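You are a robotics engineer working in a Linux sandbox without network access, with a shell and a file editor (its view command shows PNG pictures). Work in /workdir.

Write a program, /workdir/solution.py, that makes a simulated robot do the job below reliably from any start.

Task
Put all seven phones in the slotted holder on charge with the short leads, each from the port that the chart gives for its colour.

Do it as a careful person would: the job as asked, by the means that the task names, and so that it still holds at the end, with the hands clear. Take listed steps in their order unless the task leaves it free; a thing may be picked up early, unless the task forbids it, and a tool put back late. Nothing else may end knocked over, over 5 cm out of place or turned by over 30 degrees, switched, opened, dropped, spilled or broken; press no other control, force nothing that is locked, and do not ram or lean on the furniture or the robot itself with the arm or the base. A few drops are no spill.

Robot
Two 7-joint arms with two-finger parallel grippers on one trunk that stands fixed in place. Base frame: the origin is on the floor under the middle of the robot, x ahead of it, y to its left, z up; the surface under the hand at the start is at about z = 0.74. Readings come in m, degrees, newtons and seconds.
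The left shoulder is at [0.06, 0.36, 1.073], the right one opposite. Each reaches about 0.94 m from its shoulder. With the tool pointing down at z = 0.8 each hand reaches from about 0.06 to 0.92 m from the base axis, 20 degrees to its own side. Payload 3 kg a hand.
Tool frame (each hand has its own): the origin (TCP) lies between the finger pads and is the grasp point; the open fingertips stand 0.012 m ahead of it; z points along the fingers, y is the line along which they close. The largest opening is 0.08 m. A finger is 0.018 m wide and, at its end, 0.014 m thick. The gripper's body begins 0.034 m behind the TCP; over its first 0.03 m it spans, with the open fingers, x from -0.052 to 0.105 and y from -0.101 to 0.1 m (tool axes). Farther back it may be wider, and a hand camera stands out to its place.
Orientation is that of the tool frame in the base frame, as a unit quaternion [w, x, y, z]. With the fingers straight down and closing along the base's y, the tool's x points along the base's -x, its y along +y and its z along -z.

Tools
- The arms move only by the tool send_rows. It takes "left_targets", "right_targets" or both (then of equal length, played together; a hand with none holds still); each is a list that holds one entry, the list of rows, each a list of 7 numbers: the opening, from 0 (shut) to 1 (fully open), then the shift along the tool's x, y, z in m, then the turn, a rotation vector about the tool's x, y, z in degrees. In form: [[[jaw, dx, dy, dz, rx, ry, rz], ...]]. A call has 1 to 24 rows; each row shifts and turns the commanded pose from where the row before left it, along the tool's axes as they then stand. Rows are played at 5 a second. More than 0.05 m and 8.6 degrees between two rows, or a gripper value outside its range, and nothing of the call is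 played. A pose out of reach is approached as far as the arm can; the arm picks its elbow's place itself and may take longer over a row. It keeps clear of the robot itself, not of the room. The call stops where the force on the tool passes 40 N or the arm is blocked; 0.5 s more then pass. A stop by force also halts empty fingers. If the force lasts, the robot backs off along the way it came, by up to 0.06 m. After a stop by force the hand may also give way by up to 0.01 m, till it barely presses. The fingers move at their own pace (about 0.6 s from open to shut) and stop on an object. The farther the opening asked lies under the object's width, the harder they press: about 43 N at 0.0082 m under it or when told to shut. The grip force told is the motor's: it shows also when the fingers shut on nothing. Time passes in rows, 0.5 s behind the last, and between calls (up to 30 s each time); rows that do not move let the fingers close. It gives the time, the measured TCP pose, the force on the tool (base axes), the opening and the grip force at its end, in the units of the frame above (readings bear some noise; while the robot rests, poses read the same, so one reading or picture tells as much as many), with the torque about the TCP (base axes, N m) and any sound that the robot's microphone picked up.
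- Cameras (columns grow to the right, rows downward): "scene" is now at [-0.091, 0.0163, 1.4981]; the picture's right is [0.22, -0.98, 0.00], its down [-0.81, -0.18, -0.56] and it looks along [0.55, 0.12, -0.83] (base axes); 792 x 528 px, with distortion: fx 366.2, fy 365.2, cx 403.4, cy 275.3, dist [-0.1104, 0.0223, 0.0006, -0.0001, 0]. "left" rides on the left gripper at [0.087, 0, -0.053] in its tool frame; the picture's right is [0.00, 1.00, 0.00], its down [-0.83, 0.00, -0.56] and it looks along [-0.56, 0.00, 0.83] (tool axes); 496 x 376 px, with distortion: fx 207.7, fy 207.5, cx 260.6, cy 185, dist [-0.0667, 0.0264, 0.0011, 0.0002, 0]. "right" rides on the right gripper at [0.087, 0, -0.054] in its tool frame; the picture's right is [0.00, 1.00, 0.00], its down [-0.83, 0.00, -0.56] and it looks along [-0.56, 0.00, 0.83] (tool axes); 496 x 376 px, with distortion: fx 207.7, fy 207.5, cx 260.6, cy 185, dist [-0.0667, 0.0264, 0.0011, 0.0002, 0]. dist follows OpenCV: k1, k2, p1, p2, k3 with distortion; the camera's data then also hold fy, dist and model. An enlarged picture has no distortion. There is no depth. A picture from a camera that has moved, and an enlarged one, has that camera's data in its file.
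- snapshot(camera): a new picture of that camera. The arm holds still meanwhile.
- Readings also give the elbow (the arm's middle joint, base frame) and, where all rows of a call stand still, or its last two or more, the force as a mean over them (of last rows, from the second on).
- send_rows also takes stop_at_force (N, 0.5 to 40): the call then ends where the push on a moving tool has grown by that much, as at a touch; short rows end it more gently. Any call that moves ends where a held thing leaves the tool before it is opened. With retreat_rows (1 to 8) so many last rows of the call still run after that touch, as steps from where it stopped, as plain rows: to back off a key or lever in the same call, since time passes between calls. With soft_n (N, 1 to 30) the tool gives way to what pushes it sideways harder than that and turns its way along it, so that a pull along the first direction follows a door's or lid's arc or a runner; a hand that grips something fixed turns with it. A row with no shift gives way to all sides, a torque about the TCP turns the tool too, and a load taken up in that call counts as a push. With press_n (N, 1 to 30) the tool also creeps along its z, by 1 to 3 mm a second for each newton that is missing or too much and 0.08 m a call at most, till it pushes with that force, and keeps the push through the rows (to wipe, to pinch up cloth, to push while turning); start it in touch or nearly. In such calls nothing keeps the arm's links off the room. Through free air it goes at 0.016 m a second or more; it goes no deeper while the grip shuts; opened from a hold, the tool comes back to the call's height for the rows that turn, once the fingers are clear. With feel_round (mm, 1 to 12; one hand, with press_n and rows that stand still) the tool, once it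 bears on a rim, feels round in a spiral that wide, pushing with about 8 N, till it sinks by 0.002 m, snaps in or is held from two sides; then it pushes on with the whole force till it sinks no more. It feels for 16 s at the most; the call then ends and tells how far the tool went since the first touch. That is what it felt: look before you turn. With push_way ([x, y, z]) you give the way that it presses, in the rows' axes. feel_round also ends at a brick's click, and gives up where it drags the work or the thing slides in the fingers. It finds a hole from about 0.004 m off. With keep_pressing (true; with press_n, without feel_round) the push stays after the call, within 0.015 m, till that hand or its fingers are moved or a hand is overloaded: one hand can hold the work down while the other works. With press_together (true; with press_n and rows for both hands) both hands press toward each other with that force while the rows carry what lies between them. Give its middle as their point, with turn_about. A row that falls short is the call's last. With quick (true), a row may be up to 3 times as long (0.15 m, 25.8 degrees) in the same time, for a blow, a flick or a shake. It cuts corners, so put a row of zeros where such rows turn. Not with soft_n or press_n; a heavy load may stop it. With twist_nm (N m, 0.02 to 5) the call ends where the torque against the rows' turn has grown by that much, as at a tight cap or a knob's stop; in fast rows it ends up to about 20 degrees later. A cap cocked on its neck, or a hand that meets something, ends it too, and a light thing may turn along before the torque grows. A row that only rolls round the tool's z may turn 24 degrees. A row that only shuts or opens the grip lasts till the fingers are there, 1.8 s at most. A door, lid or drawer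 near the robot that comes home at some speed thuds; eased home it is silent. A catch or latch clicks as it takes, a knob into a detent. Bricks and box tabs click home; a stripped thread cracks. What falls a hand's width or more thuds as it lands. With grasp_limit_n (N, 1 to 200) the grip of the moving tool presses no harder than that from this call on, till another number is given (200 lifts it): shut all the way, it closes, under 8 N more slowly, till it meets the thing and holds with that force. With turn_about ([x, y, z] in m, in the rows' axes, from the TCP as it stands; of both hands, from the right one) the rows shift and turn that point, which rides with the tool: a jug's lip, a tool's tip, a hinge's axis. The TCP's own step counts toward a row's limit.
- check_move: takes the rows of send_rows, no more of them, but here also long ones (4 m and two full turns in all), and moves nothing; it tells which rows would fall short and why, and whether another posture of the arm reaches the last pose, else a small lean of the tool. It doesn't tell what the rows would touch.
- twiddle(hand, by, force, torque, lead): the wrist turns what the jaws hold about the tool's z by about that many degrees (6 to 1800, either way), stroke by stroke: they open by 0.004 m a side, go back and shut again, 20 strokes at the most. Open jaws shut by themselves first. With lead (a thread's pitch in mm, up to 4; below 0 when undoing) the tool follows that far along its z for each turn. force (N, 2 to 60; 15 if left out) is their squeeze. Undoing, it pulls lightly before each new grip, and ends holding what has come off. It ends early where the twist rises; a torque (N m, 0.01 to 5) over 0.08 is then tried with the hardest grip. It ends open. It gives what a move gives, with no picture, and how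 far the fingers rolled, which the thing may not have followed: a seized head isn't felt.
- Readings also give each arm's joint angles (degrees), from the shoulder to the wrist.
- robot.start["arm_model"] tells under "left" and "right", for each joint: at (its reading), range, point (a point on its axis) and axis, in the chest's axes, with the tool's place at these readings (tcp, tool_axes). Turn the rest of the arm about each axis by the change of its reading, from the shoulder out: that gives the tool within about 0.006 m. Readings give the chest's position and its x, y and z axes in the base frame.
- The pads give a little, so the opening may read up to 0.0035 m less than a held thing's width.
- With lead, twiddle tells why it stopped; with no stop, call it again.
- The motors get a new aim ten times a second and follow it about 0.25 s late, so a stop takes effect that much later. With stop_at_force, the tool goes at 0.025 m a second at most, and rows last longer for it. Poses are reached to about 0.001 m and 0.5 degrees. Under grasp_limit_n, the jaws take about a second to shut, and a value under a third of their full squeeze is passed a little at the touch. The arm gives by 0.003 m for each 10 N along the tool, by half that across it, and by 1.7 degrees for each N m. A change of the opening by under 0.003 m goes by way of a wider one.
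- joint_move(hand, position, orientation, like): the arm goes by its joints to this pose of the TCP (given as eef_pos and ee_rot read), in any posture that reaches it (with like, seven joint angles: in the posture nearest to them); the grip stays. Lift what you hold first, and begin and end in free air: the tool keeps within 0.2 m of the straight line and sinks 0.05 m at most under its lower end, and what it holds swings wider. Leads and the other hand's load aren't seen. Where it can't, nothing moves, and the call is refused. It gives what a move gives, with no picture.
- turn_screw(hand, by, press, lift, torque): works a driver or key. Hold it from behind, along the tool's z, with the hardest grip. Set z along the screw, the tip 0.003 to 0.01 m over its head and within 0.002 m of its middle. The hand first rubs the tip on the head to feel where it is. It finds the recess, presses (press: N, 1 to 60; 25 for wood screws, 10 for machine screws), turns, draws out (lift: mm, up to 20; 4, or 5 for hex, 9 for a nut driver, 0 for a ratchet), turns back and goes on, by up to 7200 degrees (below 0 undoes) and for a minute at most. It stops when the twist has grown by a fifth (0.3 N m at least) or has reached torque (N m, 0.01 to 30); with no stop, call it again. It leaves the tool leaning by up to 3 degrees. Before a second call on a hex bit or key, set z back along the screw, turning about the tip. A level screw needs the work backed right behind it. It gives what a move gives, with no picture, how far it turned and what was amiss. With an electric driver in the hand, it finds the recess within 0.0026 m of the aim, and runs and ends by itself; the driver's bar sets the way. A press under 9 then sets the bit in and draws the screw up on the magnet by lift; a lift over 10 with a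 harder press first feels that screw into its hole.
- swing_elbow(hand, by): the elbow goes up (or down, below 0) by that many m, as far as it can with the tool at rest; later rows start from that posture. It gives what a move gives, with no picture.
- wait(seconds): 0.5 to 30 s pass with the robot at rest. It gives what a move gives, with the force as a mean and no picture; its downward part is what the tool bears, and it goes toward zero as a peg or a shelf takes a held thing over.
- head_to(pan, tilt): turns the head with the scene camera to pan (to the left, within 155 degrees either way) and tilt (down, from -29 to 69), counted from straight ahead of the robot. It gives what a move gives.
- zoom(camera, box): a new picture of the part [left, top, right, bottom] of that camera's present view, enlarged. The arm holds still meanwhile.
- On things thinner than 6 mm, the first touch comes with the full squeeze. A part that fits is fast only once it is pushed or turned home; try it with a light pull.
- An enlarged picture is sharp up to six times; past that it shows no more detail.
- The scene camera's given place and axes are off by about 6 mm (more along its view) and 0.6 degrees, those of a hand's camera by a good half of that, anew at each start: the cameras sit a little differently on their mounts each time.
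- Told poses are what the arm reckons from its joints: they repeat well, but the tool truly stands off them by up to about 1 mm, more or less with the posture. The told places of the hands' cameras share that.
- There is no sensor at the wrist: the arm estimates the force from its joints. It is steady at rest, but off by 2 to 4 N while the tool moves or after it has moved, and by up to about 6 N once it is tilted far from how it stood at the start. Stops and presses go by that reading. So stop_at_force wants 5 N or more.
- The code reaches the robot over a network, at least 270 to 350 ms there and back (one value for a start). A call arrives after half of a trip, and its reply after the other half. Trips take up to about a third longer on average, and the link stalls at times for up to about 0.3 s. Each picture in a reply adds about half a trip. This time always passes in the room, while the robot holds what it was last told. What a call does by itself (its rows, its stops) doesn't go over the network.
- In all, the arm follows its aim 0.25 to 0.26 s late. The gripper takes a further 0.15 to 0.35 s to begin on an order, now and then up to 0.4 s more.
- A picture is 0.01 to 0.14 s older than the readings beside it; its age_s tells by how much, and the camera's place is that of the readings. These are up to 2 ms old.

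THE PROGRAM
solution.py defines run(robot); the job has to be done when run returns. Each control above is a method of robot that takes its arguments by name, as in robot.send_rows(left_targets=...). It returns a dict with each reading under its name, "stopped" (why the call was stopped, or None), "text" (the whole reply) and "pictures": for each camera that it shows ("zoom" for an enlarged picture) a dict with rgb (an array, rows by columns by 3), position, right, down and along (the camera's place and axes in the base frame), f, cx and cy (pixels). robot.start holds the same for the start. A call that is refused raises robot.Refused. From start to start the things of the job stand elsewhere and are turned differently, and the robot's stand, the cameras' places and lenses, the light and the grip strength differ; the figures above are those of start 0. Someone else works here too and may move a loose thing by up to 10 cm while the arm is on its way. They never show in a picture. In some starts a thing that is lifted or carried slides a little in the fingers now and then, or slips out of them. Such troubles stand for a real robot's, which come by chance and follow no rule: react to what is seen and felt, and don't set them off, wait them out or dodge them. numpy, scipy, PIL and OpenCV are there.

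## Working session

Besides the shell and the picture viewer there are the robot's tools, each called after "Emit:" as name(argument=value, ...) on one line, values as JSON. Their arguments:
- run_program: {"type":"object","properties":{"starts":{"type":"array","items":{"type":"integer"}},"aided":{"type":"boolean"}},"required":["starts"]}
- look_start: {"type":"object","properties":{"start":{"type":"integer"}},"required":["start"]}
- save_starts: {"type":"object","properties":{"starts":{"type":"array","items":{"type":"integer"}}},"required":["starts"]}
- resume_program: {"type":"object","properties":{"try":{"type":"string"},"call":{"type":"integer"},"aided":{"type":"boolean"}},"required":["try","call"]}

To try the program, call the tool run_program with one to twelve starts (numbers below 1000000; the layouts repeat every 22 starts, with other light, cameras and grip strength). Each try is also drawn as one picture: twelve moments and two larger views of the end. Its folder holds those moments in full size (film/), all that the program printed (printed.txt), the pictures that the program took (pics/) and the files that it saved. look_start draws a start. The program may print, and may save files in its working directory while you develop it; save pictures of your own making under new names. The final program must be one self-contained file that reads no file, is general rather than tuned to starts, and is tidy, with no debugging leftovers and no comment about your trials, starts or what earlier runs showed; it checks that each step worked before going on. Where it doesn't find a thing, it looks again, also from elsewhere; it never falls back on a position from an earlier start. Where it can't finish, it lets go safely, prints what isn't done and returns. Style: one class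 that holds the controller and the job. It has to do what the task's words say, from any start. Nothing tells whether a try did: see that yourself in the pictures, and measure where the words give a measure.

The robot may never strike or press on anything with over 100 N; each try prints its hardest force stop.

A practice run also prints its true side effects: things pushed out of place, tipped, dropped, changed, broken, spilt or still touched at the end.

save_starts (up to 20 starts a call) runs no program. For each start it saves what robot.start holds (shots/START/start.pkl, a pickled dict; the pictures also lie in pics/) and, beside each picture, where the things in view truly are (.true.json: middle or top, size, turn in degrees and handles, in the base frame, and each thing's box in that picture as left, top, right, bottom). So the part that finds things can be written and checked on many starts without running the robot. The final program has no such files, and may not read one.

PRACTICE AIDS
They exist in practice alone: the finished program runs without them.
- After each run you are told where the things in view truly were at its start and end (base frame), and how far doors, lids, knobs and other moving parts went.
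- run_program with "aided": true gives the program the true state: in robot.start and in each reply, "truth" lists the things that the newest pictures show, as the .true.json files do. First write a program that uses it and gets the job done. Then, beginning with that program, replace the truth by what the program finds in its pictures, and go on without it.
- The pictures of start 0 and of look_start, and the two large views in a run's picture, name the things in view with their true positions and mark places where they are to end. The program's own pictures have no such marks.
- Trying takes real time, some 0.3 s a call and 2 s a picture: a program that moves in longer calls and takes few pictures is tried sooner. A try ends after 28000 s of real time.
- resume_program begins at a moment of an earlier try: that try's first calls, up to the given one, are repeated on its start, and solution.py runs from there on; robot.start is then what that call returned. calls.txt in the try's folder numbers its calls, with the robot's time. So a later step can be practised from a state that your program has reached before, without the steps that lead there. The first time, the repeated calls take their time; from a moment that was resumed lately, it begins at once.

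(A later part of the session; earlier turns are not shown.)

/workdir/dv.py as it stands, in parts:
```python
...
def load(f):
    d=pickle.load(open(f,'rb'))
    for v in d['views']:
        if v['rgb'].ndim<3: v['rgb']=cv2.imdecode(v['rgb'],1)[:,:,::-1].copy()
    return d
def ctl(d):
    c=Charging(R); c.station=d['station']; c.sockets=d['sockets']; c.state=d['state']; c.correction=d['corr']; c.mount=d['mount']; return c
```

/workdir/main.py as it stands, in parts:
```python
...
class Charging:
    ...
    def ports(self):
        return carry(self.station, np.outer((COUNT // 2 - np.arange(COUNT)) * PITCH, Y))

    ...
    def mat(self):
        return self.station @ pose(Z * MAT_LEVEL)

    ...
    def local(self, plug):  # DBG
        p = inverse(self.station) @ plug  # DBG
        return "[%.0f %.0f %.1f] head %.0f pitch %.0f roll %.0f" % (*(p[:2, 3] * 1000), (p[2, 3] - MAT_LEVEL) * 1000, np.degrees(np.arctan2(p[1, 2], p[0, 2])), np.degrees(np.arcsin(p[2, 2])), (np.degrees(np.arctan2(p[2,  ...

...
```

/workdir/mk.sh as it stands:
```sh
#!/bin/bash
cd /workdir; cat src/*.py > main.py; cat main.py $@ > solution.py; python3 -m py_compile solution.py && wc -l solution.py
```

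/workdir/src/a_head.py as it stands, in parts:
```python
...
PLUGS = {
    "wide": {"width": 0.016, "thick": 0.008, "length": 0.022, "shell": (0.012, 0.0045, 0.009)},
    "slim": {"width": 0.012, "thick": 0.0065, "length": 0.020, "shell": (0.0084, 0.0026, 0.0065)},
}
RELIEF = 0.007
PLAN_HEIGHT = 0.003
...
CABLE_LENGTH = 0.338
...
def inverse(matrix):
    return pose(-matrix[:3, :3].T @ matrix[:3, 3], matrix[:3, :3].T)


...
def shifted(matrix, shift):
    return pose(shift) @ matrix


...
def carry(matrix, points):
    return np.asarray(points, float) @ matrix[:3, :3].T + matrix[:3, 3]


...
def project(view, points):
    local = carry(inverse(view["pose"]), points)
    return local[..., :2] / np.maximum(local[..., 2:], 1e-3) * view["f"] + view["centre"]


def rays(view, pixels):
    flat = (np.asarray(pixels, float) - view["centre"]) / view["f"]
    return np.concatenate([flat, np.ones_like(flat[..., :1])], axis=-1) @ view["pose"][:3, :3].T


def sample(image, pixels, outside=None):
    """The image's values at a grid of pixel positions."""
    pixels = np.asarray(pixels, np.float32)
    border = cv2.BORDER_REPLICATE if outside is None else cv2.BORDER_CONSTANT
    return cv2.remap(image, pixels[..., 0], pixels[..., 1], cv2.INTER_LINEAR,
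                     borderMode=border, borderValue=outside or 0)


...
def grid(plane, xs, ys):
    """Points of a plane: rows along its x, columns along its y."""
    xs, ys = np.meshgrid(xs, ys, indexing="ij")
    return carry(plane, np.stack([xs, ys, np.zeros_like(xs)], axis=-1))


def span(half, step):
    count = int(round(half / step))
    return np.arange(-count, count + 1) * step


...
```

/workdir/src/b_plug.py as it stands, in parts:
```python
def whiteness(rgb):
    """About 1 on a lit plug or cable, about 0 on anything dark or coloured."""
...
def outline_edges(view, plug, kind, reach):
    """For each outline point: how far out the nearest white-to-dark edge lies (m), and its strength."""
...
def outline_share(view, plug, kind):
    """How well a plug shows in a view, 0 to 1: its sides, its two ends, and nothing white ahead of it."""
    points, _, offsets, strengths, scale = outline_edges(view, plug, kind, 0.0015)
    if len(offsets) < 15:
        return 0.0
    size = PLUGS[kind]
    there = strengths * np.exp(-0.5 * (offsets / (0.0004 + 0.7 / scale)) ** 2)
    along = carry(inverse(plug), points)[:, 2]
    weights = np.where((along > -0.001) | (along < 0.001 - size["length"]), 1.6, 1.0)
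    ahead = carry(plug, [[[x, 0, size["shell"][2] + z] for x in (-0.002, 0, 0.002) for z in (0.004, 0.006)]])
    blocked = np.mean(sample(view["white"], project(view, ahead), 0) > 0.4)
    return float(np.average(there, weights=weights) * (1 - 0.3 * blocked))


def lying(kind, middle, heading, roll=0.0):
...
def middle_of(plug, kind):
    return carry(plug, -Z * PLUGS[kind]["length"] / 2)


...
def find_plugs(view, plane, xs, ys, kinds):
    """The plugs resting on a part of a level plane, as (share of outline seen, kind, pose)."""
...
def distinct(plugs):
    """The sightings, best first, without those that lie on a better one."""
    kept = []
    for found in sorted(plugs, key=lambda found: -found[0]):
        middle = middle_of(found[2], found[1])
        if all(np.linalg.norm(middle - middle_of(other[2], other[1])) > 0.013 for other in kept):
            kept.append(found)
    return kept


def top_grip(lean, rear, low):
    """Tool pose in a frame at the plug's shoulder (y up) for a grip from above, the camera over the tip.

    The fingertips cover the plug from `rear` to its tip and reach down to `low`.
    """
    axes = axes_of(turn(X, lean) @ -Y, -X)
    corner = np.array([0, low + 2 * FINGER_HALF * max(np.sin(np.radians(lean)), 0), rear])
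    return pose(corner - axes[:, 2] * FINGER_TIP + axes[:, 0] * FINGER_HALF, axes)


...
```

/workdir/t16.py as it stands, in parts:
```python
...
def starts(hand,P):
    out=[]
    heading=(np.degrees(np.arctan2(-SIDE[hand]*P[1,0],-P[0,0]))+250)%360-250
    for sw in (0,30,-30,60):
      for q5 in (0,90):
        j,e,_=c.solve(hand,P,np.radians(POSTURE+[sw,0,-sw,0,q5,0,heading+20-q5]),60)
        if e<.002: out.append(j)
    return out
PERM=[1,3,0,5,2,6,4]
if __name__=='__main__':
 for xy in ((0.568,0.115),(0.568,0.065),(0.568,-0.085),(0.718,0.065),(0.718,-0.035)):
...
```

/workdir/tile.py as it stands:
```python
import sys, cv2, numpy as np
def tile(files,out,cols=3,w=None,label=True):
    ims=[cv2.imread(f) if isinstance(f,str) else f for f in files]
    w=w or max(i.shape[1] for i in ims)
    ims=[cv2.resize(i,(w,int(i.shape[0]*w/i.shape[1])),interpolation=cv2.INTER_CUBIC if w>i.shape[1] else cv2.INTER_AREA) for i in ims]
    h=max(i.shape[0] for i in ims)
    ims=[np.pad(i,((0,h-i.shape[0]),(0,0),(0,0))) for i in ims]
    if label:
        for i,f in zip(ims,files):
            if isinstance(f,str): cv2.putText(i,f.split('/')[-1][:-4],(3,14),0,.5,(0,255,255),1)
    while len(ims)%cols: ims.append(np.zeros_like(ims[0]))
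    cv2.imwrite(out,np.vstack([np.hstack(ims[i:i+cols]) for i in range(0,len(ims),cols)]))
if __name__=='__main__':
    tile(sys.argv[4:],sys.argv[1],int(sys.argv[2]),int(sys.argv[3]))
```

```bash
cd /workdir && python3 - <<'E'
s=open('src/b_plug.py').read()
s=s.replace('''def top_grip(lean, rear, low):''','''def follow_cables(view, plane, starts, ends, step=0.004):
    """For each end, the least cost of a smooth way to it along white cables from one of the starts.

    Starts and ends are rows of x, y and heading (radians) in the plane that the picture is laid on.
    """
    xs, ys = np.arange(-0.34, 0.32, 0.001), np.arange(-0.42, 0.42, 0.001)
    plan = sample(view["white"], project(view, grid(plane, xs, ys)), 0)
    plan = np.clip(plan, 0.1, 0.8)
    bends = np.radians([0, 3, -3, 7, -7, 14, -14])
    states, costs = np.array(starts, float), np.zeros(len(starts))
    least = np.full(len(ends), 30.0)
    for count in range(int(1.3 * CABLE_LENGTH / step)):
        headings = (states[:, 2:] + bends).ravel()
        ways = np.stack([np.cos(headings), np.sin(headings)], axis=1)
        places = np.repeat(states[:, :2], len(bends), axis=0) + ways * step
        across = places[:, None] + ways[:, None, ::-1] * [1, -1] * np.array([[0], [0.005], [-0.005]])
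        middle, *sides = sample(plan, ((across - [xs[0], ys[0]]) / 0.001)[..., ::-1], 0).T
        line = 0.3 * np.clip(middle / 0.3 - 0.7, 0, 1) + 0.7 * np.clip((middle - np.mean(sides, axis=0)) / 0.25, 0, 1)
        costs = (costs[:, None] + 12 * bends ** 2).ravel() + 1 - line
        states = np.column_stack([places, headings])
        order = costs.argsort()
        cells = np.round(states[order] / [0.002, 0.002, 0.1]) @ [1e6, 1e3, 1]
        kept = order[np.sort(np.unique(cells, return_index=True)[1])[:2500]]
        states, costs = states[kept], costs[kept]
        if count * step > 0.35 * CABLE_LENGTH:
            misses = (((states[:, None, :2] - ends[:, :2]) / 0.004) ** 2).sum(axis=2)
            misses += 10 * (1 - np.cos(states[:, 2:] - ends[:, 2]))
            least = np.minimum(least, (costs[:, None] + misses).min(axis=0))
    return least


def top_grip(lean, rear, low):''')
s=s.replace('''    blocked = np.mean(sample(view["white"], project(view, ahead), 0) > 0.4)
    return float(np.average(there, weights=weights) * (1 - 0.3 * blocked))''','''    blocked = np.mean(sample(view["white"], project(view, ahead), 0) > 0.4)
    inside = project(view, points[along > -size["length"]]) - ways[along > -size["length"]] * 0.0011 * scale
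    filled = np.mean(sample(view["white"], inside[None], 0) > 0.25) if len(inside) else 0
    return float(np.average(there, weights=weights) * (1 - 0.2 * blocked) * min(1, filled / 0.9))''')
s=s.replace("points, _, offsets, strengths, scale = outline_edges(view, plug, kind, 0.0015)","points, ways, offsets, strengths, scale = outline_edges(view, plug, kind, 0.0015)")
s=s.replace('''    """The sightings, best first, without those that lie on a better one."""
    kept = []
    for found in sorted(plugs, key=lambda found: -found[0]):
        middle = middle_of(found[2], found[1])
        if all(np.linalg.norm(middle - middle_of(other[2], other[1])) > 0.013 for other in kept):''','''    """The sightings, best first, without those that lie on a better one of their kind or a far better one."""
    kept = []
    for found in sorted(plugs, key=lambda found: -found[0]):
        middle = middle_of(found[2], found[1])
        if all(np.linalg.norm(middle - middle_of(other[2], other[1])) > 0.013 for other in kept
               if other[1] == found[1] or other[0] > found[0] + 0.15):''')
open('src/b_plug.py','w').write(s)
E
./mk.sh dev.py; cat > t18.py <<'E'
from dv import *
import sys,time
def resurvey(f):
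    d=load(f); c=ctl(d); plugs=[]
    for v in d['views']: v['white']=whiteness(v['rgb'])
    for v in d['views'][1:]:
        side=1 if (carry(inverse(c.mat()),v['pose'][:3,3]+rays(v,[396,264])*0.8)[1]>0) else -1
        xs, ys = np.arange(-0.29, 0.02, 0.001), span(0.17, 0.001) + side * 0.14
        plugs+=[(*p,v) for p in find_plugs(v,c.mat(),xs,ys,PLUGS)]
    return d,c,distinct(plugs)
def tail(c,f,flip):
    p=inverse(c.mat())@f[2]; e=carry(p,-Z*(PLUGS[f[1]]['length']+RELIEF+.002))
    return [*e[:2],np.arctan2(p[1,2],p[0,2])+np.pi*flip]
if __name__=='__main__':
  for f,port in (('012_start2/k005',6),('012_start13/k005',6),('012_start3/k005',6),('012_start3/k013',5),('012_start3/k021',4),('012_start3/k029',3),('012_start10/k005',6),('012_start10/k013',5)):
    d,c,P=resurvey(glob.glob('runs/'+f+'*')[0]); v=d['views'][0]; t=time.time()
    plane=shifted(c.mat(),Z*PLAN_HEIGHT)
    top=c.ports()[port]+Z*.05; eye=v['pose'][:3,3]; q=carry(inverse(plane),eye+(top-eye)*(plane[2,3]-eye[2])/(top[2]-eye[2]))
    st=[(q[0]+a,q[1]+b,h) for a in span(.02,.004) for b in span(.02,.004) for h in np.radians(range(0,360,15))]
    SL=[p for p in P if p[1]=='slim']; ends=np.array([tail(c,p,0) for p in SL])
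    a=follow_cables(v,plane,st,ends); b=follow_cables(v,plane,[tail(c,p,1) for p in P if p[1]=='wide' and p[0]>.6],ends)
    print(f,'%.1fs'%(time.time()-t),'wides',[round(p[0],2) for p in P if p[1]=='wide'])
    for i in np.argsort(a)[:8]: print('   %.2f port %.1f wide %.1f'%(SL[i][0],a[i],b[i]),c.local(SL[i][2]))
E
python3 t18.py
```

```text
1246 solution.py
012_start2/k005 1.3s wides [0.92, 0.91, 0.9, 0.9, 0.9, 0.89, 0.75, 0.74, 0.7, 0.7, 0.45]
   0.81 port 2.8 wide 6.1 [-207 -178 6.0] head 170 pitch -0 roll -39
   0.88 port 11.1 wide 0.8 [-160 -217 2.8] head -88 pitch -2 roll 1
   0.82 port 11.9 wide 0.6 [-104 -231 2.9] head -87 pitch -1 roll 0
   0.90 port 25.8 wide 0.7 [-211 -237 3.4] head -85 pitch -1 roll 0
   0.85 port 30.0 wide 0.6 [-79 -166 3.0] head -86 pitch -1 roll 0
   0.89 port 30.0 wide 0.4 [-136 -172 4.2] head -87 pitch -3 roll 45
   0.83 port 30.0 wide 0.4 [-44 -194 2.9] head -86 pitch -1 roll -0
   0.63 port 30.0 wide 30.0 [-21 -304 6.2] head -1 pitch 1 roll 70
012_start13/k005 1.4s wides [0.97, 0.97, 0.96, 0.96, 0.95, 0.95, 0.84, 0.82, 0.8, 0.66]
   0.97 port 12.3 wide 0.9 [-164 -228 3.3] head -88 pitch -2 roll 0
   0.86 port 22.4 wide 0.6 [-103 -222 3.5] head -86 pitch -1 roll -1
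   0.85 port 23.7 wide 0.6 [-28 -225 3.2] head -84 pitch -0 roll -1
   0.94 port 24.9 wide 0.3 [-232 -196 3.1] head -88 pitch -2 roll 0
   0.68 port 25.9 wide 4.2 [-199 -189 7.1] head -8 pitch 1 roll 38
   0.97 port 30.0 wide 0.6 [-132 -159 3.4] head -87 pitch -1 roll -0
   0.97 port 30.0 wide 0.5 [-85 -173 3.3] head -88 pitch -2 roll -1
   0.67 port 30.0 wide 30.0 [-23 -302 6.4] head -1 pitch 1 roll 74
012_start3/k005 1.3s wides [0.93, 0.93, 0.93, 0.9, 0.87, 0.87, 0.76, 0.67, 0.61]
   0.96 port 4.0 wide 6.0 [-237 -216 3.7] head 179 pitch -0 roll -2
   0.73 port 12.1 wide 0.4 [-188 -241 3.2] head -94 pitch 0 roll -1
   0.76 port 24.3 wide 0.5 [-103 -232 3.2] head -87 pitch -1 roll 1
   0.82 port 26.8 wide 3.1 [-60 -226 4.7] head -86 pitch -2 roll 45
   0.87 port 30.0 wide 0.8 [-39 -161 3.6] head -85 pitch -0 roll 0
   0.90 port 30.0 wide 0.5 [-146 -172 3.3] head -87 pitch -1 roll 0
   0.90 port 30.0 wide 0.5 [-197 -174 3.2] head -88 pitch -2 roll 0
   0.60 port 30.0 wide 30.0 [-21 -305 5.4] head -2 pitch 1 roll 71
012_start3/k013 1.3s wides [0.93, 0.92, 0.9, 0.87, 0.87, 0.77, 0.75, 0.73]
   0.84 port 2.7 wide 6.4 [-210 -180 3.6] head 176 pitch -0 roll -3
   0.85 port 8.3 wide 2.6 [-59 -226 3.3] head -87 pitch -1 roll 0
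   0.90 port 8.3 wide 1.2 [-188 -242 3.3] head -94 pitch 1 roll -1
   0.85 port 8.8 wide 0.5 [-103 -232 2.9] head -87 pitch -1 roll 0
   0.87 port 27.6 wide 0.6 [-146 -172 3.3] head -87 pitch -1 roll 0
   0.88 port 30.0 wide 1.0 [-40 -161 3.6] head -85 pitch -0 roll -0
   0.60 port 30.0 wide 30.0 [-21 -305 5.5] head -1 pitch 1 roll 71
   0.52 port 30.0 wide 30.0 [-68 -304 6.6] head -178 pitch 1 roll -58
012_start3/k021 0.9s wides [0.94, 0.93, 0.9, 0.88, 0.72]
   0.90 port 2.7 wide 6.4 [-191 -240 3.4] head -155 pitch 1 roll -0
   0.85 port 5.8 wide 2.7 [-59 -226 3.3] head -87 pitch -1 roll 0
   0.77 port 7.9 wide 3.0 [-103 -232 2.9] head -87 pitch -1 roll 0
   0.92 port 30.0 wide 2.8 [-137 -189 6.6] head -71 pitch 1 roll 38
   0.88 port 30.0 wide 0.7 [-39 -161 3.5] head -85 pitch -0 roll -0
   0.60 port 30.0 wide 30.0 [-21 -305 5.6] head -1 pitch 1 roll 72
   0.53 port 30.0 wide 30.0 [-68 -304 6.6] head -178 pitch 1 roll -58
012_start3/k029 1.0s wides [0.97, 0.94, 0.93, 0.74, 0.74]
   0.68 port 3.6 wide 4.4 [-191 -240 3.3] head -156 pitch 0 roll -0
   0.87 port 6.9 wide 0.8 [-59 -226 3.3] head -87 pitch -1 roll 0
   0.78 port 8.7 wide 0.7 [-103 -232 2.9] head -87 pitch -1 roll 0
   0.86 port 30.0 wide 7.4 [-101 75 6.1] head 85 pitch -1 roll -45
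   0.61 port 30.0 wide 30.0 [-21 -305 5.4] head -2 pitch 1 roll 71
   0.56 port 30.0 wide 30.0 [-68 -304 6.6] head -178 pitch 0 roll -61
012_start10/k005 1.2s wides [0.9, 0.9, 0.89, 0.88, 0.87, 0.83, 0.64, 0.58, 0.5]
   0.89 port 2.9 wide 7.3 [-241 -222 3.7] head 180 pitch 0 roll -0
   0.46 port 22.4 wide 5.9 [-5 -237 5.9] head -1 pitch 0 roll 46
   0.46 port 22.7 wide 5.9 [-27 -238 5.9] head -2 pitch 0 roll 50
   0.74 port 25.8 wide 0.4 [-144 -227 3.3] head -86 pitch -1 roll 1
   0.80 port 27.5 wide 0.6 [-62 -228 4.5] head -86 pitch -2 roll 43
   0.84 port 28.8 wide 0.3 [-109 -217 2.8] head -87 pitch -2 roll 0
   0.86 port 30.0 wide 0.5 [-184 -164 3.0] head -86 pitch -1 roll 0
   0.88 port 30.0 wide 0.6 [-133 -169 3.0] head -86 pitch -1 roll 0
012_start10/k013 2.0s wides [0.91, 0.89, 0.88, 0.88, 0.82, 0.7, 0.66, 0.52]
   0.96 port 4.4 wide 6.5 [-195 -174 7.5] head 175 pitch -0 roll -36
   0.82 port 9.3 wide 0.8 [-60 -229 2.8] head -87 pitch -1 roll -0
   0.85 port 11.1 wide 0.6 [-109 -217 2.8] head -87 pitch -2 roll 0
   0.86 port 11.7 wide 1.0 [-143 -226 3.0] head -86 pitch -1 roll 0
   0.72 port 28.3 wide 0.6 [-133 -168 3.5] head -86 pitch -1 roll 0
   0.84 port 30.0 wide 0.3 [-84 -173 2.7] head -87 pitch -2 roll 0
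   0.61 port 30.0 wide 30.0 [-20 -303 6.0] head -0 pitch 0 roll 73
   0.47 port 30.0 wide 30.0 [-65 -304 6.6] head -179 pitch 0 roll -55
```

```bash
cd /workdir && ls && wc -l src/*.py dev.py && cat mk.sh && cat src/a_head.py src/b_plug.py
```

```text
__pycache__
ba0.pkl
base.py
base2.py
cal.pkl
dev.py
dev_data.py
dv.py
geo.py
kin.py
kv.py
main.py
mk.sh
mont.py
pics
pk.py
runs
shots
solution.py
src
start0
sv.py
t1.py
t10.py
t11.py
t12.py
t13.py
t14.py
t15.py
t16.py
t17.py
t18.py
t2.py
t3.py
t4.py
t5.py
t6.py
t7.py
t8.py
t9.py
tile.py
viz
  194 src/a_head.py
  262 src/b_plug.py
  203 src/c_robot.py
  186 src/d_station.py
  364 src/e_leads.py
    4 src/z_run.py
   33 dev.py
 1246 total
#!/bin/bash
cd /workdir; cat src/*.py > main.py; cat main.py $@ > solution.py; python3 -m py_compile solution.py && wc -l solution.py
"""Puts the seven phones on charge, lead by lead.

The plugs lie flat but go in upright, so one hand picks a plug from above and
passes it to the other, which holds it from behind and pushes it home.
Lengths are in metres, angles in degrees, poses are 4 x 4 matrices.
A plug's frame lies at its shoulder: z to the tip, x across its width.
The station's frame lies at the middle port: x to the phones, y to port 1.
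"""
import functools
import itertools

import cv2
import numpy as np
from scipy.optimize import least_squares, linear_sum_assignment
from scipy.spatial.transform import Rotation

X, Y, Z = np.eye(3)
HANDS = ("left", "right")
SIDE = {"left": 1, "right": -1}
OTHER = {"left": "right", "right": "left"}
DOWN = np.diag([-1.0, 1.0, -1.0])
FULL_OPENING = 0.08
FINGER_TIP = 0.012
FINGER_HALF = 0.009
FINGER_THICK = 0.014
PICK_LEAN = 10
TOP_GRIP_REAR = -0.0085
REAR_GRIP_FRONT = -0.0102
TABLE_HEIGHT = 0.74
LAY_LINE = -0.21
POSTURE = np.array([15.0, 10.0, 5.0, 130.0, 0.0, 50.0, 0.0])

COUNT = 7
PITCH = 0.038
SOCKET_ROW = np.array([0.066, 0.0, 0.0782])
MAT_LEVEL = -0.0616
PORT_HALF = (0.0062, 0.0025)
SOCKET_HALF = (0.0043, 0.0015)
PLUGS = {
    "wide": {"width": 0.016, "thick": 0.008, "length": 0.022, "shell": (0.012, 0.0045, 0.009)},
    "slim": {"width": 0.012, "thick": 0.0065, "length": 0.020, "shell": (0.0084, 0.0026, 0.0065)},
}
RELIEF = 0.007
PLAN_HEIGHT = 0.003
CABLE_RADIUS = 0.002
CABLE_LENGTH = 0.338
COLOURS = {
    "red": (190, 45, 40), "orange": (225, 120, 35), "yellow": (225, 195, 45),
    "green": (55, 145, 70), "purple": (110, 60, 170), "white": (225, 225, 220),
    "black": (40, 40, 42),
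}


def pose(position=(0, 0, 0), axes=np.eye(3)):
    matrix = np.eye(4)
    matrix[:3, :3], matrix[:3, 3] = axes, position
    return matrix


def inverse(matrix):
    return pose(-matrix[:3, :3].T @ matrix[:3, 3], matrix[:3, :3].T)


def unit(vector):
    return np.asarray(vector, float) / np.linalg.norm(vector)


def turn(axis, degrees):
    return Rotation.from_rotvec(unit(axis) * np.radians(degrees)).as_matrix()


def axes_of(z, y):
    """Right-handed axes with the given z, and y as near to the given one as can be."""
    z = unit(z)
    y = unit(y - z * np.dot(y, z))
    return np.stack([np.cross(y, z), y, z], axis=1)


def shifted(matrix, shift):
    return pose(shift) @ matrix


def nudge(change):
    """The pose of a shift and a rotation vector (radians), given as six numbers."""
    return pose(change[:3], cv2.Rodrigues(np.asarray(change[3:], float))[0])


def carry(matrix, points):
    return np.asarray(points, float) @ matrix[:3, :3].T + matrix[:3, 3]


def rotation_between(a, b):
    return Rotation.from_matrix(a[:3, :3].T @ b[:3, :3]).as_rotvec()


def gap(a, b):
    """Distance and angle between two poses."""
    return np.linalg.norm(a[:3, 3] - b[:3, 3]), np.degrees(np.linalg.norm(rotation_between(a, b)))


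def between(a, b, share):
    axes = a[:3, :3] @ cv2.Rodrigues(rotation_between(a, b) * share)[0]
    return pose(a[:3, 3] + (b[:3, 3] - a[:3, 3]) * share, axes)


def steps_between(a, b, step, swing):
    distance, angle = gap(a, b)
    return max(1, int(np.ceil(max(distance / step, angle / swing))))


def camera_pose(picture):
    return pose(picture["position"], axes_of(picture["along"], np.asarray(picture["down"])))


def project(view, points):
    local = carry(inverse(view["pose"]), points)
    return local[..., :2] / np.maximum(local[..., 2:], 1e-3) * view["f"] + view["centre"]


def rays(view, pixels):
    flat = (np.asarray(pixels, float) - view["centre"]) / view["f"]
    return np.concatenate([flat, np.ones_like(flat[..., :1])], axis=-1) @ view["pose"][:3, :3].T


def sample(image, pixels, outside=None):
    """The image's values at a grid of pixel positions."""
    pixels = np.asarray(pixels, np.float32)
    border = cv2.BORDER_REPLICATE if outside is None else cv2.BORDER_CONSTANT
    return cv2.remap(image, pixels[..., 0], pixels[..., 1], cv2.INTER_LINEAR,
                     borderMode=border, borderValue=outside or 0)


def in_picture(view, pixels, margin=0):
    size = np.array(view["rgb"].shape[1::-1])
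    return ((pixels >= margin) & (pixels <= size - 1 - margin)).all(axis=-1)


def disc(radius):
    size = 2 * int(round(radius)) + 1
    return cv2.getStructuringElement(cv2.MORPH_ELLIPSE, (size, size))


def box_corners(half_x, half_y, low, high):
    return np.array(list(itertools.product((-half_x, half_x), (-half_y, half_y), (low, high))))


def grid(plane, xs, ys):
    """Points of a plane: rows along its x, columns along its y."""
    xs, ys = np.meshgrid(xs, ys, indexing="ij")
    return carry(plane, np.stack([xs, ys, np.zeros_like(xs)], axis=-1))


def span(half, step):
    count = int(round(half / step))
    return np.arange(-count, count + 1) * step


def peak(scores):
    """Row and column of the highest score, to a fraction of a cell."""
    row, column = np.unravel_index(scores.argmax(), scores.shape)

    def fraction(line, at):
        if not 0 < at < len(line) - 1:
            return at
        before, top, after = line[at - 1:at + 2]
        return at + 0.5 * (before - after) / min(before - 2 * top + after, -1e-9)
    return np.array([fraction(scores[:, column], row), fraction(scores[row], column)])


def slot_match(patch, half, step, rim):
    """How well a dark slot with a lighter rim fits at each cell of a rectified patch."""
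    inside = [np.clip((size - abs(span(size + rim, step))) / (2 * step) + 0.5, 0, 1) for size in half]
    template = (1 - np.outer(*inside)).astype(np.float32)
    margins = [(size // 2, size // 2) for size in template.shape]
    return cv2.matchTemplate(np.pad(patch, margins, "edge"), template, cv2.TM_CCOEFF_NORMED)


def colour_costs(colours):
    """Unlikeness of RGB samples to each named colour, whatever the brightness."""
    def features(rgb):
        rgb = np.log(np.asarray(rgb, float) + 12)
        level = rgb.mean(axis=-1, keepdims=True)
        return np.concatenate([rgb - level, 0.6 * level], axis=-1)
    seen, known = features(colours), features(list(COLOURS.values()))
    seen = seen - seen.mean(axis=0) + known.mean(axis=0)
    return np.linalg.norm(seen[:, None] - known[None], axis=2)


def name_colours(colours):
    """One name each for seven RGB samples, and the worst unlikeness."""
    costs = colour_costs(colours)
    rows, columns = linear_sum_assignment(costs)
    return [list(COLOURS)[column] for column in columns], costs[rows, columns].max()


def whiteness(rgb):
    """About 1 on a lit plug or cable, about 0 on anything dark or coloured."""
    rgb = cv2.GaussianBlur(rgb.astype(np.float32), (0, 0), 0.6)
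    least = rgb.min(axis=2)
    low, high = np.percentile(least, [98, 99.5])
    rgb = rgb / np.maximum(np.median(rgb[(least >= low) & (least <= high)], axis=0), 1)
    return np.clip(1.7 * rgb.min(axis=2) - 0.7 * rgb.max(axis=2), 0.04, 1.1).astype(np.float32)


@functools.cache
def plug_parts(kind):
    """Corner points of a plug's convex parts: body, strain relief, shell, start of the cable."""
    size, rounding = PLUGS[kind], 0.0012
    ball = np.array([unit(way) for way in itertools.product((-1, 0, 1), repeat=3) if any(way)])
    core = box_corners(size["width"] / 2 - rounding, size["thick"] / 2 - rounding,
                       rounding - size["length"], -rounding)
    angles = np.radians(np.arange(0, 360, 30))
    ring = np.stack([np.cos(angles), np.sin(angles), 0 * angles], axis=1)
    rear, end = -Z * size["length"], -Z * (size["length"] + RELIEF)
    return ((core[:, None] + ball * rounding).reshape(-1, 3),
            np.vstack([ring * 0.003 + rear, ring * 0.0024 + end]),
            box_corners(size["shell"][0] / 2, size["shell"][1] / 2, 0, size["shell"][2]),
            np.vstack([ring * CABLE_RADIUS + end, ring * CABLE_RADIUS + end - Z * 0.01]))


def hull_of(view, points):
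    """The points that make the outline of a convex thing in a view, and their pixels."""
    pixels = project(view, points)
    order = cv2.convexHull(pixels.astype(np.float32), returnPoints=False)[:, 0]
    return points[order], pixels[order]


def outward(pixels):
    sides = np.roll(pixels, -1, axis=0) - pixels
    lengths = np.maximum(np.hypot(*sides.T), 1e-9)
    return sides[:, ::-1] * [1, -1] / lengths[:, None], lengths


def plug_outline(view, plug, kind):
    """Points on the outline of a plug's white parts, with their outward ways in the picture."""
    scale = view["f"] / np.linalg.norm(plug[:3, 3] - view["pose"][:3, 3])
    hulls = [hull_of(view, carry(plug, part)) for part in plug_parts(kind)]
    covers = hulls + [hull_of(view, cover) for cover in view.get("covers", [])]
    outline = []
    for index, (points, pixels) in enumerate(hulls[:2]):
        normals, lengths = outward(pixels)
        ends = np.cumsum(lengths)
        places = np.arange(0, ends[-1], 0.0009 * scale)
        side = np.searchsorted(ends, places, "right")
        back = ((ends[side] - places) / lengths[side])[:, None]
        spots = points[side] * back + np.roll(points, -1, axis=0)[side] * (1 - back)
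        seen = project(view, spots)
        free = in_picture(view, seen, 3)
        for _, cover in covers[:index] + covers[index + 1:]:
            free &= ((seen[:, None] - cover) * outward(cover)[0]).sum(axis=2).max(axis=1) > 0.0004 * scale
        outline.append((spots[free], normals[side][free]))
    return np.vstack([part[0] for part in outline]), np.vstack([part[1] for part in outline]), scale


def outline_edges(view, plug, kind, reach):
    """For each outline point: how far out the nearest white-to-dark edge lies (m), and its strength."""
    points, normals, scale = plug_outline(view, plug, kind)
    if not len(points):
        return points, normals, np.zeros(0), np.zeros(0), scale
    step = max(0.00012, 0.5 / scale)
    offsets = span(reach + 3 * step, step)
    pixels = project(view, points)[:, None] + normals[:, None] * offsets[:, None] * scale
    profile = np.sqrt(sample(view["white"], pixels))
    drops = (profile[:, :-6] + profile[:, 1:-5] + profile[:, 2:-4]
             - profile[:, 4:-2] - profile[:, 5:-1] - profile[:, 6:]) / 3
    best = (drops * (1 - 0.6 * (offsets[3:-3] / (reach + step)) ** 2)).argmax(axis=1)
    return points, normals, offsets[3:-3][best], np.clip(drops[np.arange(len(best)), best] / 0.3, 0, 1), scale


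def fit_plug(views, plug, kind, freedom, reaches=(0.003, 0.002, 0.0015, 0.001, 0.0007, 0.0007)):
    """Fits a plug's pose to its outline in the views; gives it and the share of the outline that is there.

    freedom says how far the guess may be off: along its own axes (m) and about them (degrees).
    """
    centre = pose(-Z * PLUGS[kind]["length"] / 2)
    guess, change = plug @ centre, np.zeros(6)
    stiffness = np.diag((0.002 / np.r_[freedom[:3], np.radians(freedom[3:])]) ** 2)
    for reach in reaches:
        normal, pull = stiffness.copy(), -stiffness @ change
        for view in views:
            points, ways, offsets, strengths, scale = outline_edges(view, plug, kind, reach)
            sight = points - view["pose"][:3, 3]
            depth = sight @ view["pose"][:3, 2]
            across = ways @ view["pose"][:3, :2].T
            across = across - np.outer((across * sight).sum(axis=1) / depth, view["pose"][:3, 2])
            across = (across * (view["f"] / scale / depth)[:, None]) @ guess[:3, :3]
            levers = carry(inverse(guess), points) - change[:3]
            slopes = np.hstack([across, np.cross(levers, across)])
            weights = strengths ** 2 / (1 + (2 * offsets / reach) ** 2)
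            normal += slopes.T @ (slopes * weights[:, None])
            pull += slopes.T @ (offsets * weights)
        change = change + np.linalg.solve(normal, pull)
        plug = guess @ nudge(change) @ inverse(centre)
    return plug, min(outline_share(view, plug, kind) for view in views)


def outline_share(view, plug, kind):
    """How well a plug shows in a view, 0 to 1: its sides, its two ends, and nothing white ahead of it."""
    points, ways, offsets, strengths, scale = outline_edges(view, plug, kind, 0.0015)
    if len(offsets) < 15:
        return 0.0
    size = PLUGS[kind]
    there = strengths * np.exp(-0.5 * (offsets / (0.0004 + 0.7 / scale)) ** 2)
    along = carry(inverse(plug), points)[:, 2]
    weights = np.where((along > -0.001) | (along < 0.001 - size["length"]), 1.6, 1.0)
    ahead = carry(plug, [[[x, 0, size["shell"][2] + z] for x in (-0.002, 0, 0.002) for z in (0.004, 0.006)]])
    blocked = np.mean(sample(view["white"], project(view, ahead), 0) > 0.4)
    inside = project(view, points[along > -size["length"]]) - ways[along > -size["length"]] * 0.0011 * scale
    filled = np.mean(sample(view["white"], inside[None], 0) > 0.25) if len(inside) else 0
    return float(np.average(there, weights=weights) * (1 - 0.2 * blocked) * min(1, filled / 0.9))


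def lying(kind, middle, heading, roll=0.0):
    """The pose of a plug that rests with its middle over this point of a level surface."""
    size = PLUGS[kind]
    axes = turn(Z, heading) @ axes_of(X, Z) @ turn(Z, roll)
    height = (abs(axes[2, 0]) * size["width"] + abs(axes[2, 1]) * size["thick"]) / 2
    return pose(middle + Z * height + axes[:, 2] * size["length"] / 2, axes)


def middle_of(plug, kind):
    return carry(plug, -Z * PLUGS[kind]["length"] / 2)


def plug_template(sight, kind, heading, roll, step):
    """Weights that score how well a resting plug fits a level plan, seen along this line of sight."""
    count = 2 * int(0.03 / step) + 1
    masks = []
    for part in plug_parts(kind):
        points = carry(lying(kind, np.zeros(3), heading, roll), part)
        flat = points[:, :2] - np.outer(points[:, 2] - PLAN_HEIGHT, sight[:2] / sight[2])
        corners = cv2.convexHull(np.round((flat[:, ::-1] / step + count // 2) * 16).astype(np.int32))
        masks.append(cv2.fillConvexPoly(np.zeros((count, count), np.uint8), corners, 1, shift=4))
    body, relief, shell, cable = masks
    inside = cv2.erode(body, disc(1)) + 1.5 * (relief | cable) * (1 - body) + 0.4 * shell * (1 - body)
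    whole = body | relief | shell | cable
    ring = cv2.dilate(body | relief | shell, disc(0.0025 / step)) * (1 - whole)
    ring = ring * (1 + 1.5 * cv2.dilate(shell, disc(0.003 / step)))
    return (inside / inside.sum() - ring / ring.sum()).astype(np.float32)


def find_plugs(view, plane, xs, ys, kinds):
    """The plugs resting on a part of a level plane, as (share of outline seen, kind, pose)."""
    step = xs[1] - xs[0]
    pixels = project(view, grid(shifted(plane, Z * PLAN_HEIGHT), xs, ys))
    plan = np.clip((sample(view["white"], pixels, 0) - 0.28) / 0.2, 0, 1)
    sight = carry(inverse(plane), view["pose"][:3, 3]) - [xs.mean(), ys.mean(), 0]
    guesses = []
    for kind in kinds:
        options = list(itertools.product(range(0, 360, 12), (0, 45, 90, 135)))
        scores = np.array([cv2.filter2D(plan, -1, plug_template(sight, kind, *option, step),
                                        borderType=cv2.BORDER_CONSTANT) for option in options])
        best = scores.max(axis=0)
        for row, column in np.argwhere((best == cv2.dilate(best, disc(0.004 / step))) & (best > 0.52)):
            near = scores[:, max(row - 2, 0):row + 3, max(column - 2, 0):column + 3].max(axis=(1, 2))
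            for roll, choice in enumerate(near.reshape(-1, 4).argmax(axis=0)):
                if near[4 * choice + roll] > best[row, column] - 0.15:
                    middle = np.array([xs[row], ys[column], 0])
                    guesses.append((kind, plane @ lying(kind, middle, *options[4 * choice + roll])))
    fitted = []
    for kind, guess in guesses:
        plug, share = fit_plug([view], guess, kind, (0.004, 0.002, 0.004, 8, 10, 20))
        fitted.append((share, kind, plug))
    return distinct(found for found in fitted if found[0] > 0.45)


def distinct(plugs):
    """The sightings, best first, without those that lie on a better one of their kind or a far better one."""
    kept = []
    for found in sorted(plugs, key=lambda found: -found[0]):
        middle = middle_of(found[2], found[1])
        if all(np.linalg.norm(middle - middle_of(other[2], other[1])) > 0.013 for other in kept
               if other[1] == found[1] or other[0] > found[0] + 0.15):
            kept.append(found)
    return kept


def follow_cables(view, plane, starts, ends, step=0.004):
    """For each end, the least cost of a smooth way to it along white cables from one of the starts.

    Starts and ends are rows of x, y and heading (radians) in the plane that the picture is laid on.
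    """
    xs, ys = np.arange(-0.34, 0.32, 0.001), np.arange(-0.42, 0.42, 0.001)
    plan = sample(view["white"], project(view, grid(plane, xs, ys)), 0)
    plan = np.clip(plan, 0.1, 0.8)
    bends = np.radians([0, 3, -3, 7, -7, 14, -14])
    states, costs = np.array(starts, float), np.zeros(len(starts))
    least = np.full(len(ends), 30.0)
    for count in range(int(1.3 * CABLE_LENGTH / step)):
        headings = (states[:, 2:] + bends).ravel()
        ways = np.stack([np.cos(headings), np.sin(headings)], axis=1)
        places = np.repeat(states[:, :2], len(bends), axis=0) + ways * step
        across = places[:, None] + ways[:, None, ::-1] * [1, -1] * np.array([[0], [0.005], [-0.005]])
        middle, *sides = sample(plan, ((across - [xs[0], ys[0]]) / 0.001)[..., ::-1], 0).T
        line = 0.3 * np.clip(middle / 0.3 - 0.7, 0, 1) + 0.7 * np.clip((middle - np.mean(sides, axis=0)) / 0.25, 0, 1)
        costs = (costs[:, None] + 12 * bends ** 2).ravel() + 1 - line
        states = np.column_stack([places, headings])
        order = costs.argsort()
        cells = np.round(states[order] / [0.002, 0.002, 0.1]) @ [1e6, 1e3, 1]
        kept = order[np.sort(np.unique(cells, return_index=True)[1])[:2500]]
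        states, costs = states[kept], costs[kept]
        if count * step > 0.35 * CABLE_LENGTH:
            misses = (((states[:, None, :2] - ends[:, :2]) / 0.004) ** 2).sum(axis=2)
            misses += 10 * (1 - np.cos(states[:, 2:] - ends[:, 2]))
            least = np.minimum(least, (costs[:, None] + misses).min(axis=0))
    return least


def top_grip(lean, rear, low):
    """Tool pose in a frame at the plug's shoulder (y up) for a grip from above, the camera over the tip.

    The fingertips cover the plug from `rear` to its tip and reach down to `low`.
    """
    axes = axes_of(turn(X, lean) @ -Y, -X)
    corner = np.array([0, low + 2 * FINGER_HALF * max(np.sin(np.radians(lean)), 0), rear])
    return pose(corner - axes[:, 2] * FINGER_TIP + axes[:, 0] * FINGER_HALF, axes)


def rear_grip(lean):
    """Tool pose in a plug's frame for a grip on its flats from behind, the camera on its -x side."""
    axes = axes_of(turn(Y, lean) @ Z, -Y)
    corner = REAR_GRIP_FRONT - FINGER_HALF * np.sin(np.radians(lean))
    return pose(Z * corner - axes[:, 2] * FINGER_TIP, axes)


def hand_boxes(opening):
    """The hand as boxes in the tool frame: middles and half sizes."""
    boxes = [((-0.026, 0.026), (-0.101, 0.101), (-0.11, -0.034)),
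             ((-0.052, 0.0), (-0.026, 0.026), (-0.11, -0.046)),
             ((0.07, 0.105), (-0.017, 0.017), (-0.085, -0.044)),
             ((0.03, 0.09), (-0.01, 0.01), (-0.13, -0.07)),
             ((-0.048, 0.048), (-0.048, 0.048), (-0.26, -0.11))]
    for side in (-1, 1):
        boxes += [((-FINGER_HALF, FINGER_HALF), (side * opening / 2, side * (opening / 2 + thick)), reach)
                  for thick, reach in ((FINGER_THICK, (-0.008, FINGER_TIP)), (0.026, (-0.034, -0.008)))]
    boxes = np.array(boxes)
    return boxes.mean(axis=2), abs(np.diff(boxes, axis=2)[..., 0]) / 2


@functools.cache
def hand_points(opening):
    """Points along the edges of the hand's boxes."""
    points = []
    for middle, half in zip(*hand_boxes(opening)):
        for axis in range(3):
            lines = [np.linspace(-size, size, int(size / 0.005) + 2 if index == axis else 2)
                     for index, size in enumerate(half)]
            points += [middle + point for point in itertools.product(*lines)]
    return np.array(points)


def box_distance(points, middles, halves):
    """The least distance from the points to the boxes; below 0 inside one."""
    out = abs(points[:, None] - middles) - halves
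    return (np.linalg.norm(np.maximum(out, 0), axis=2) + np.minimum(out.max(axis=2), 0)).min()
```

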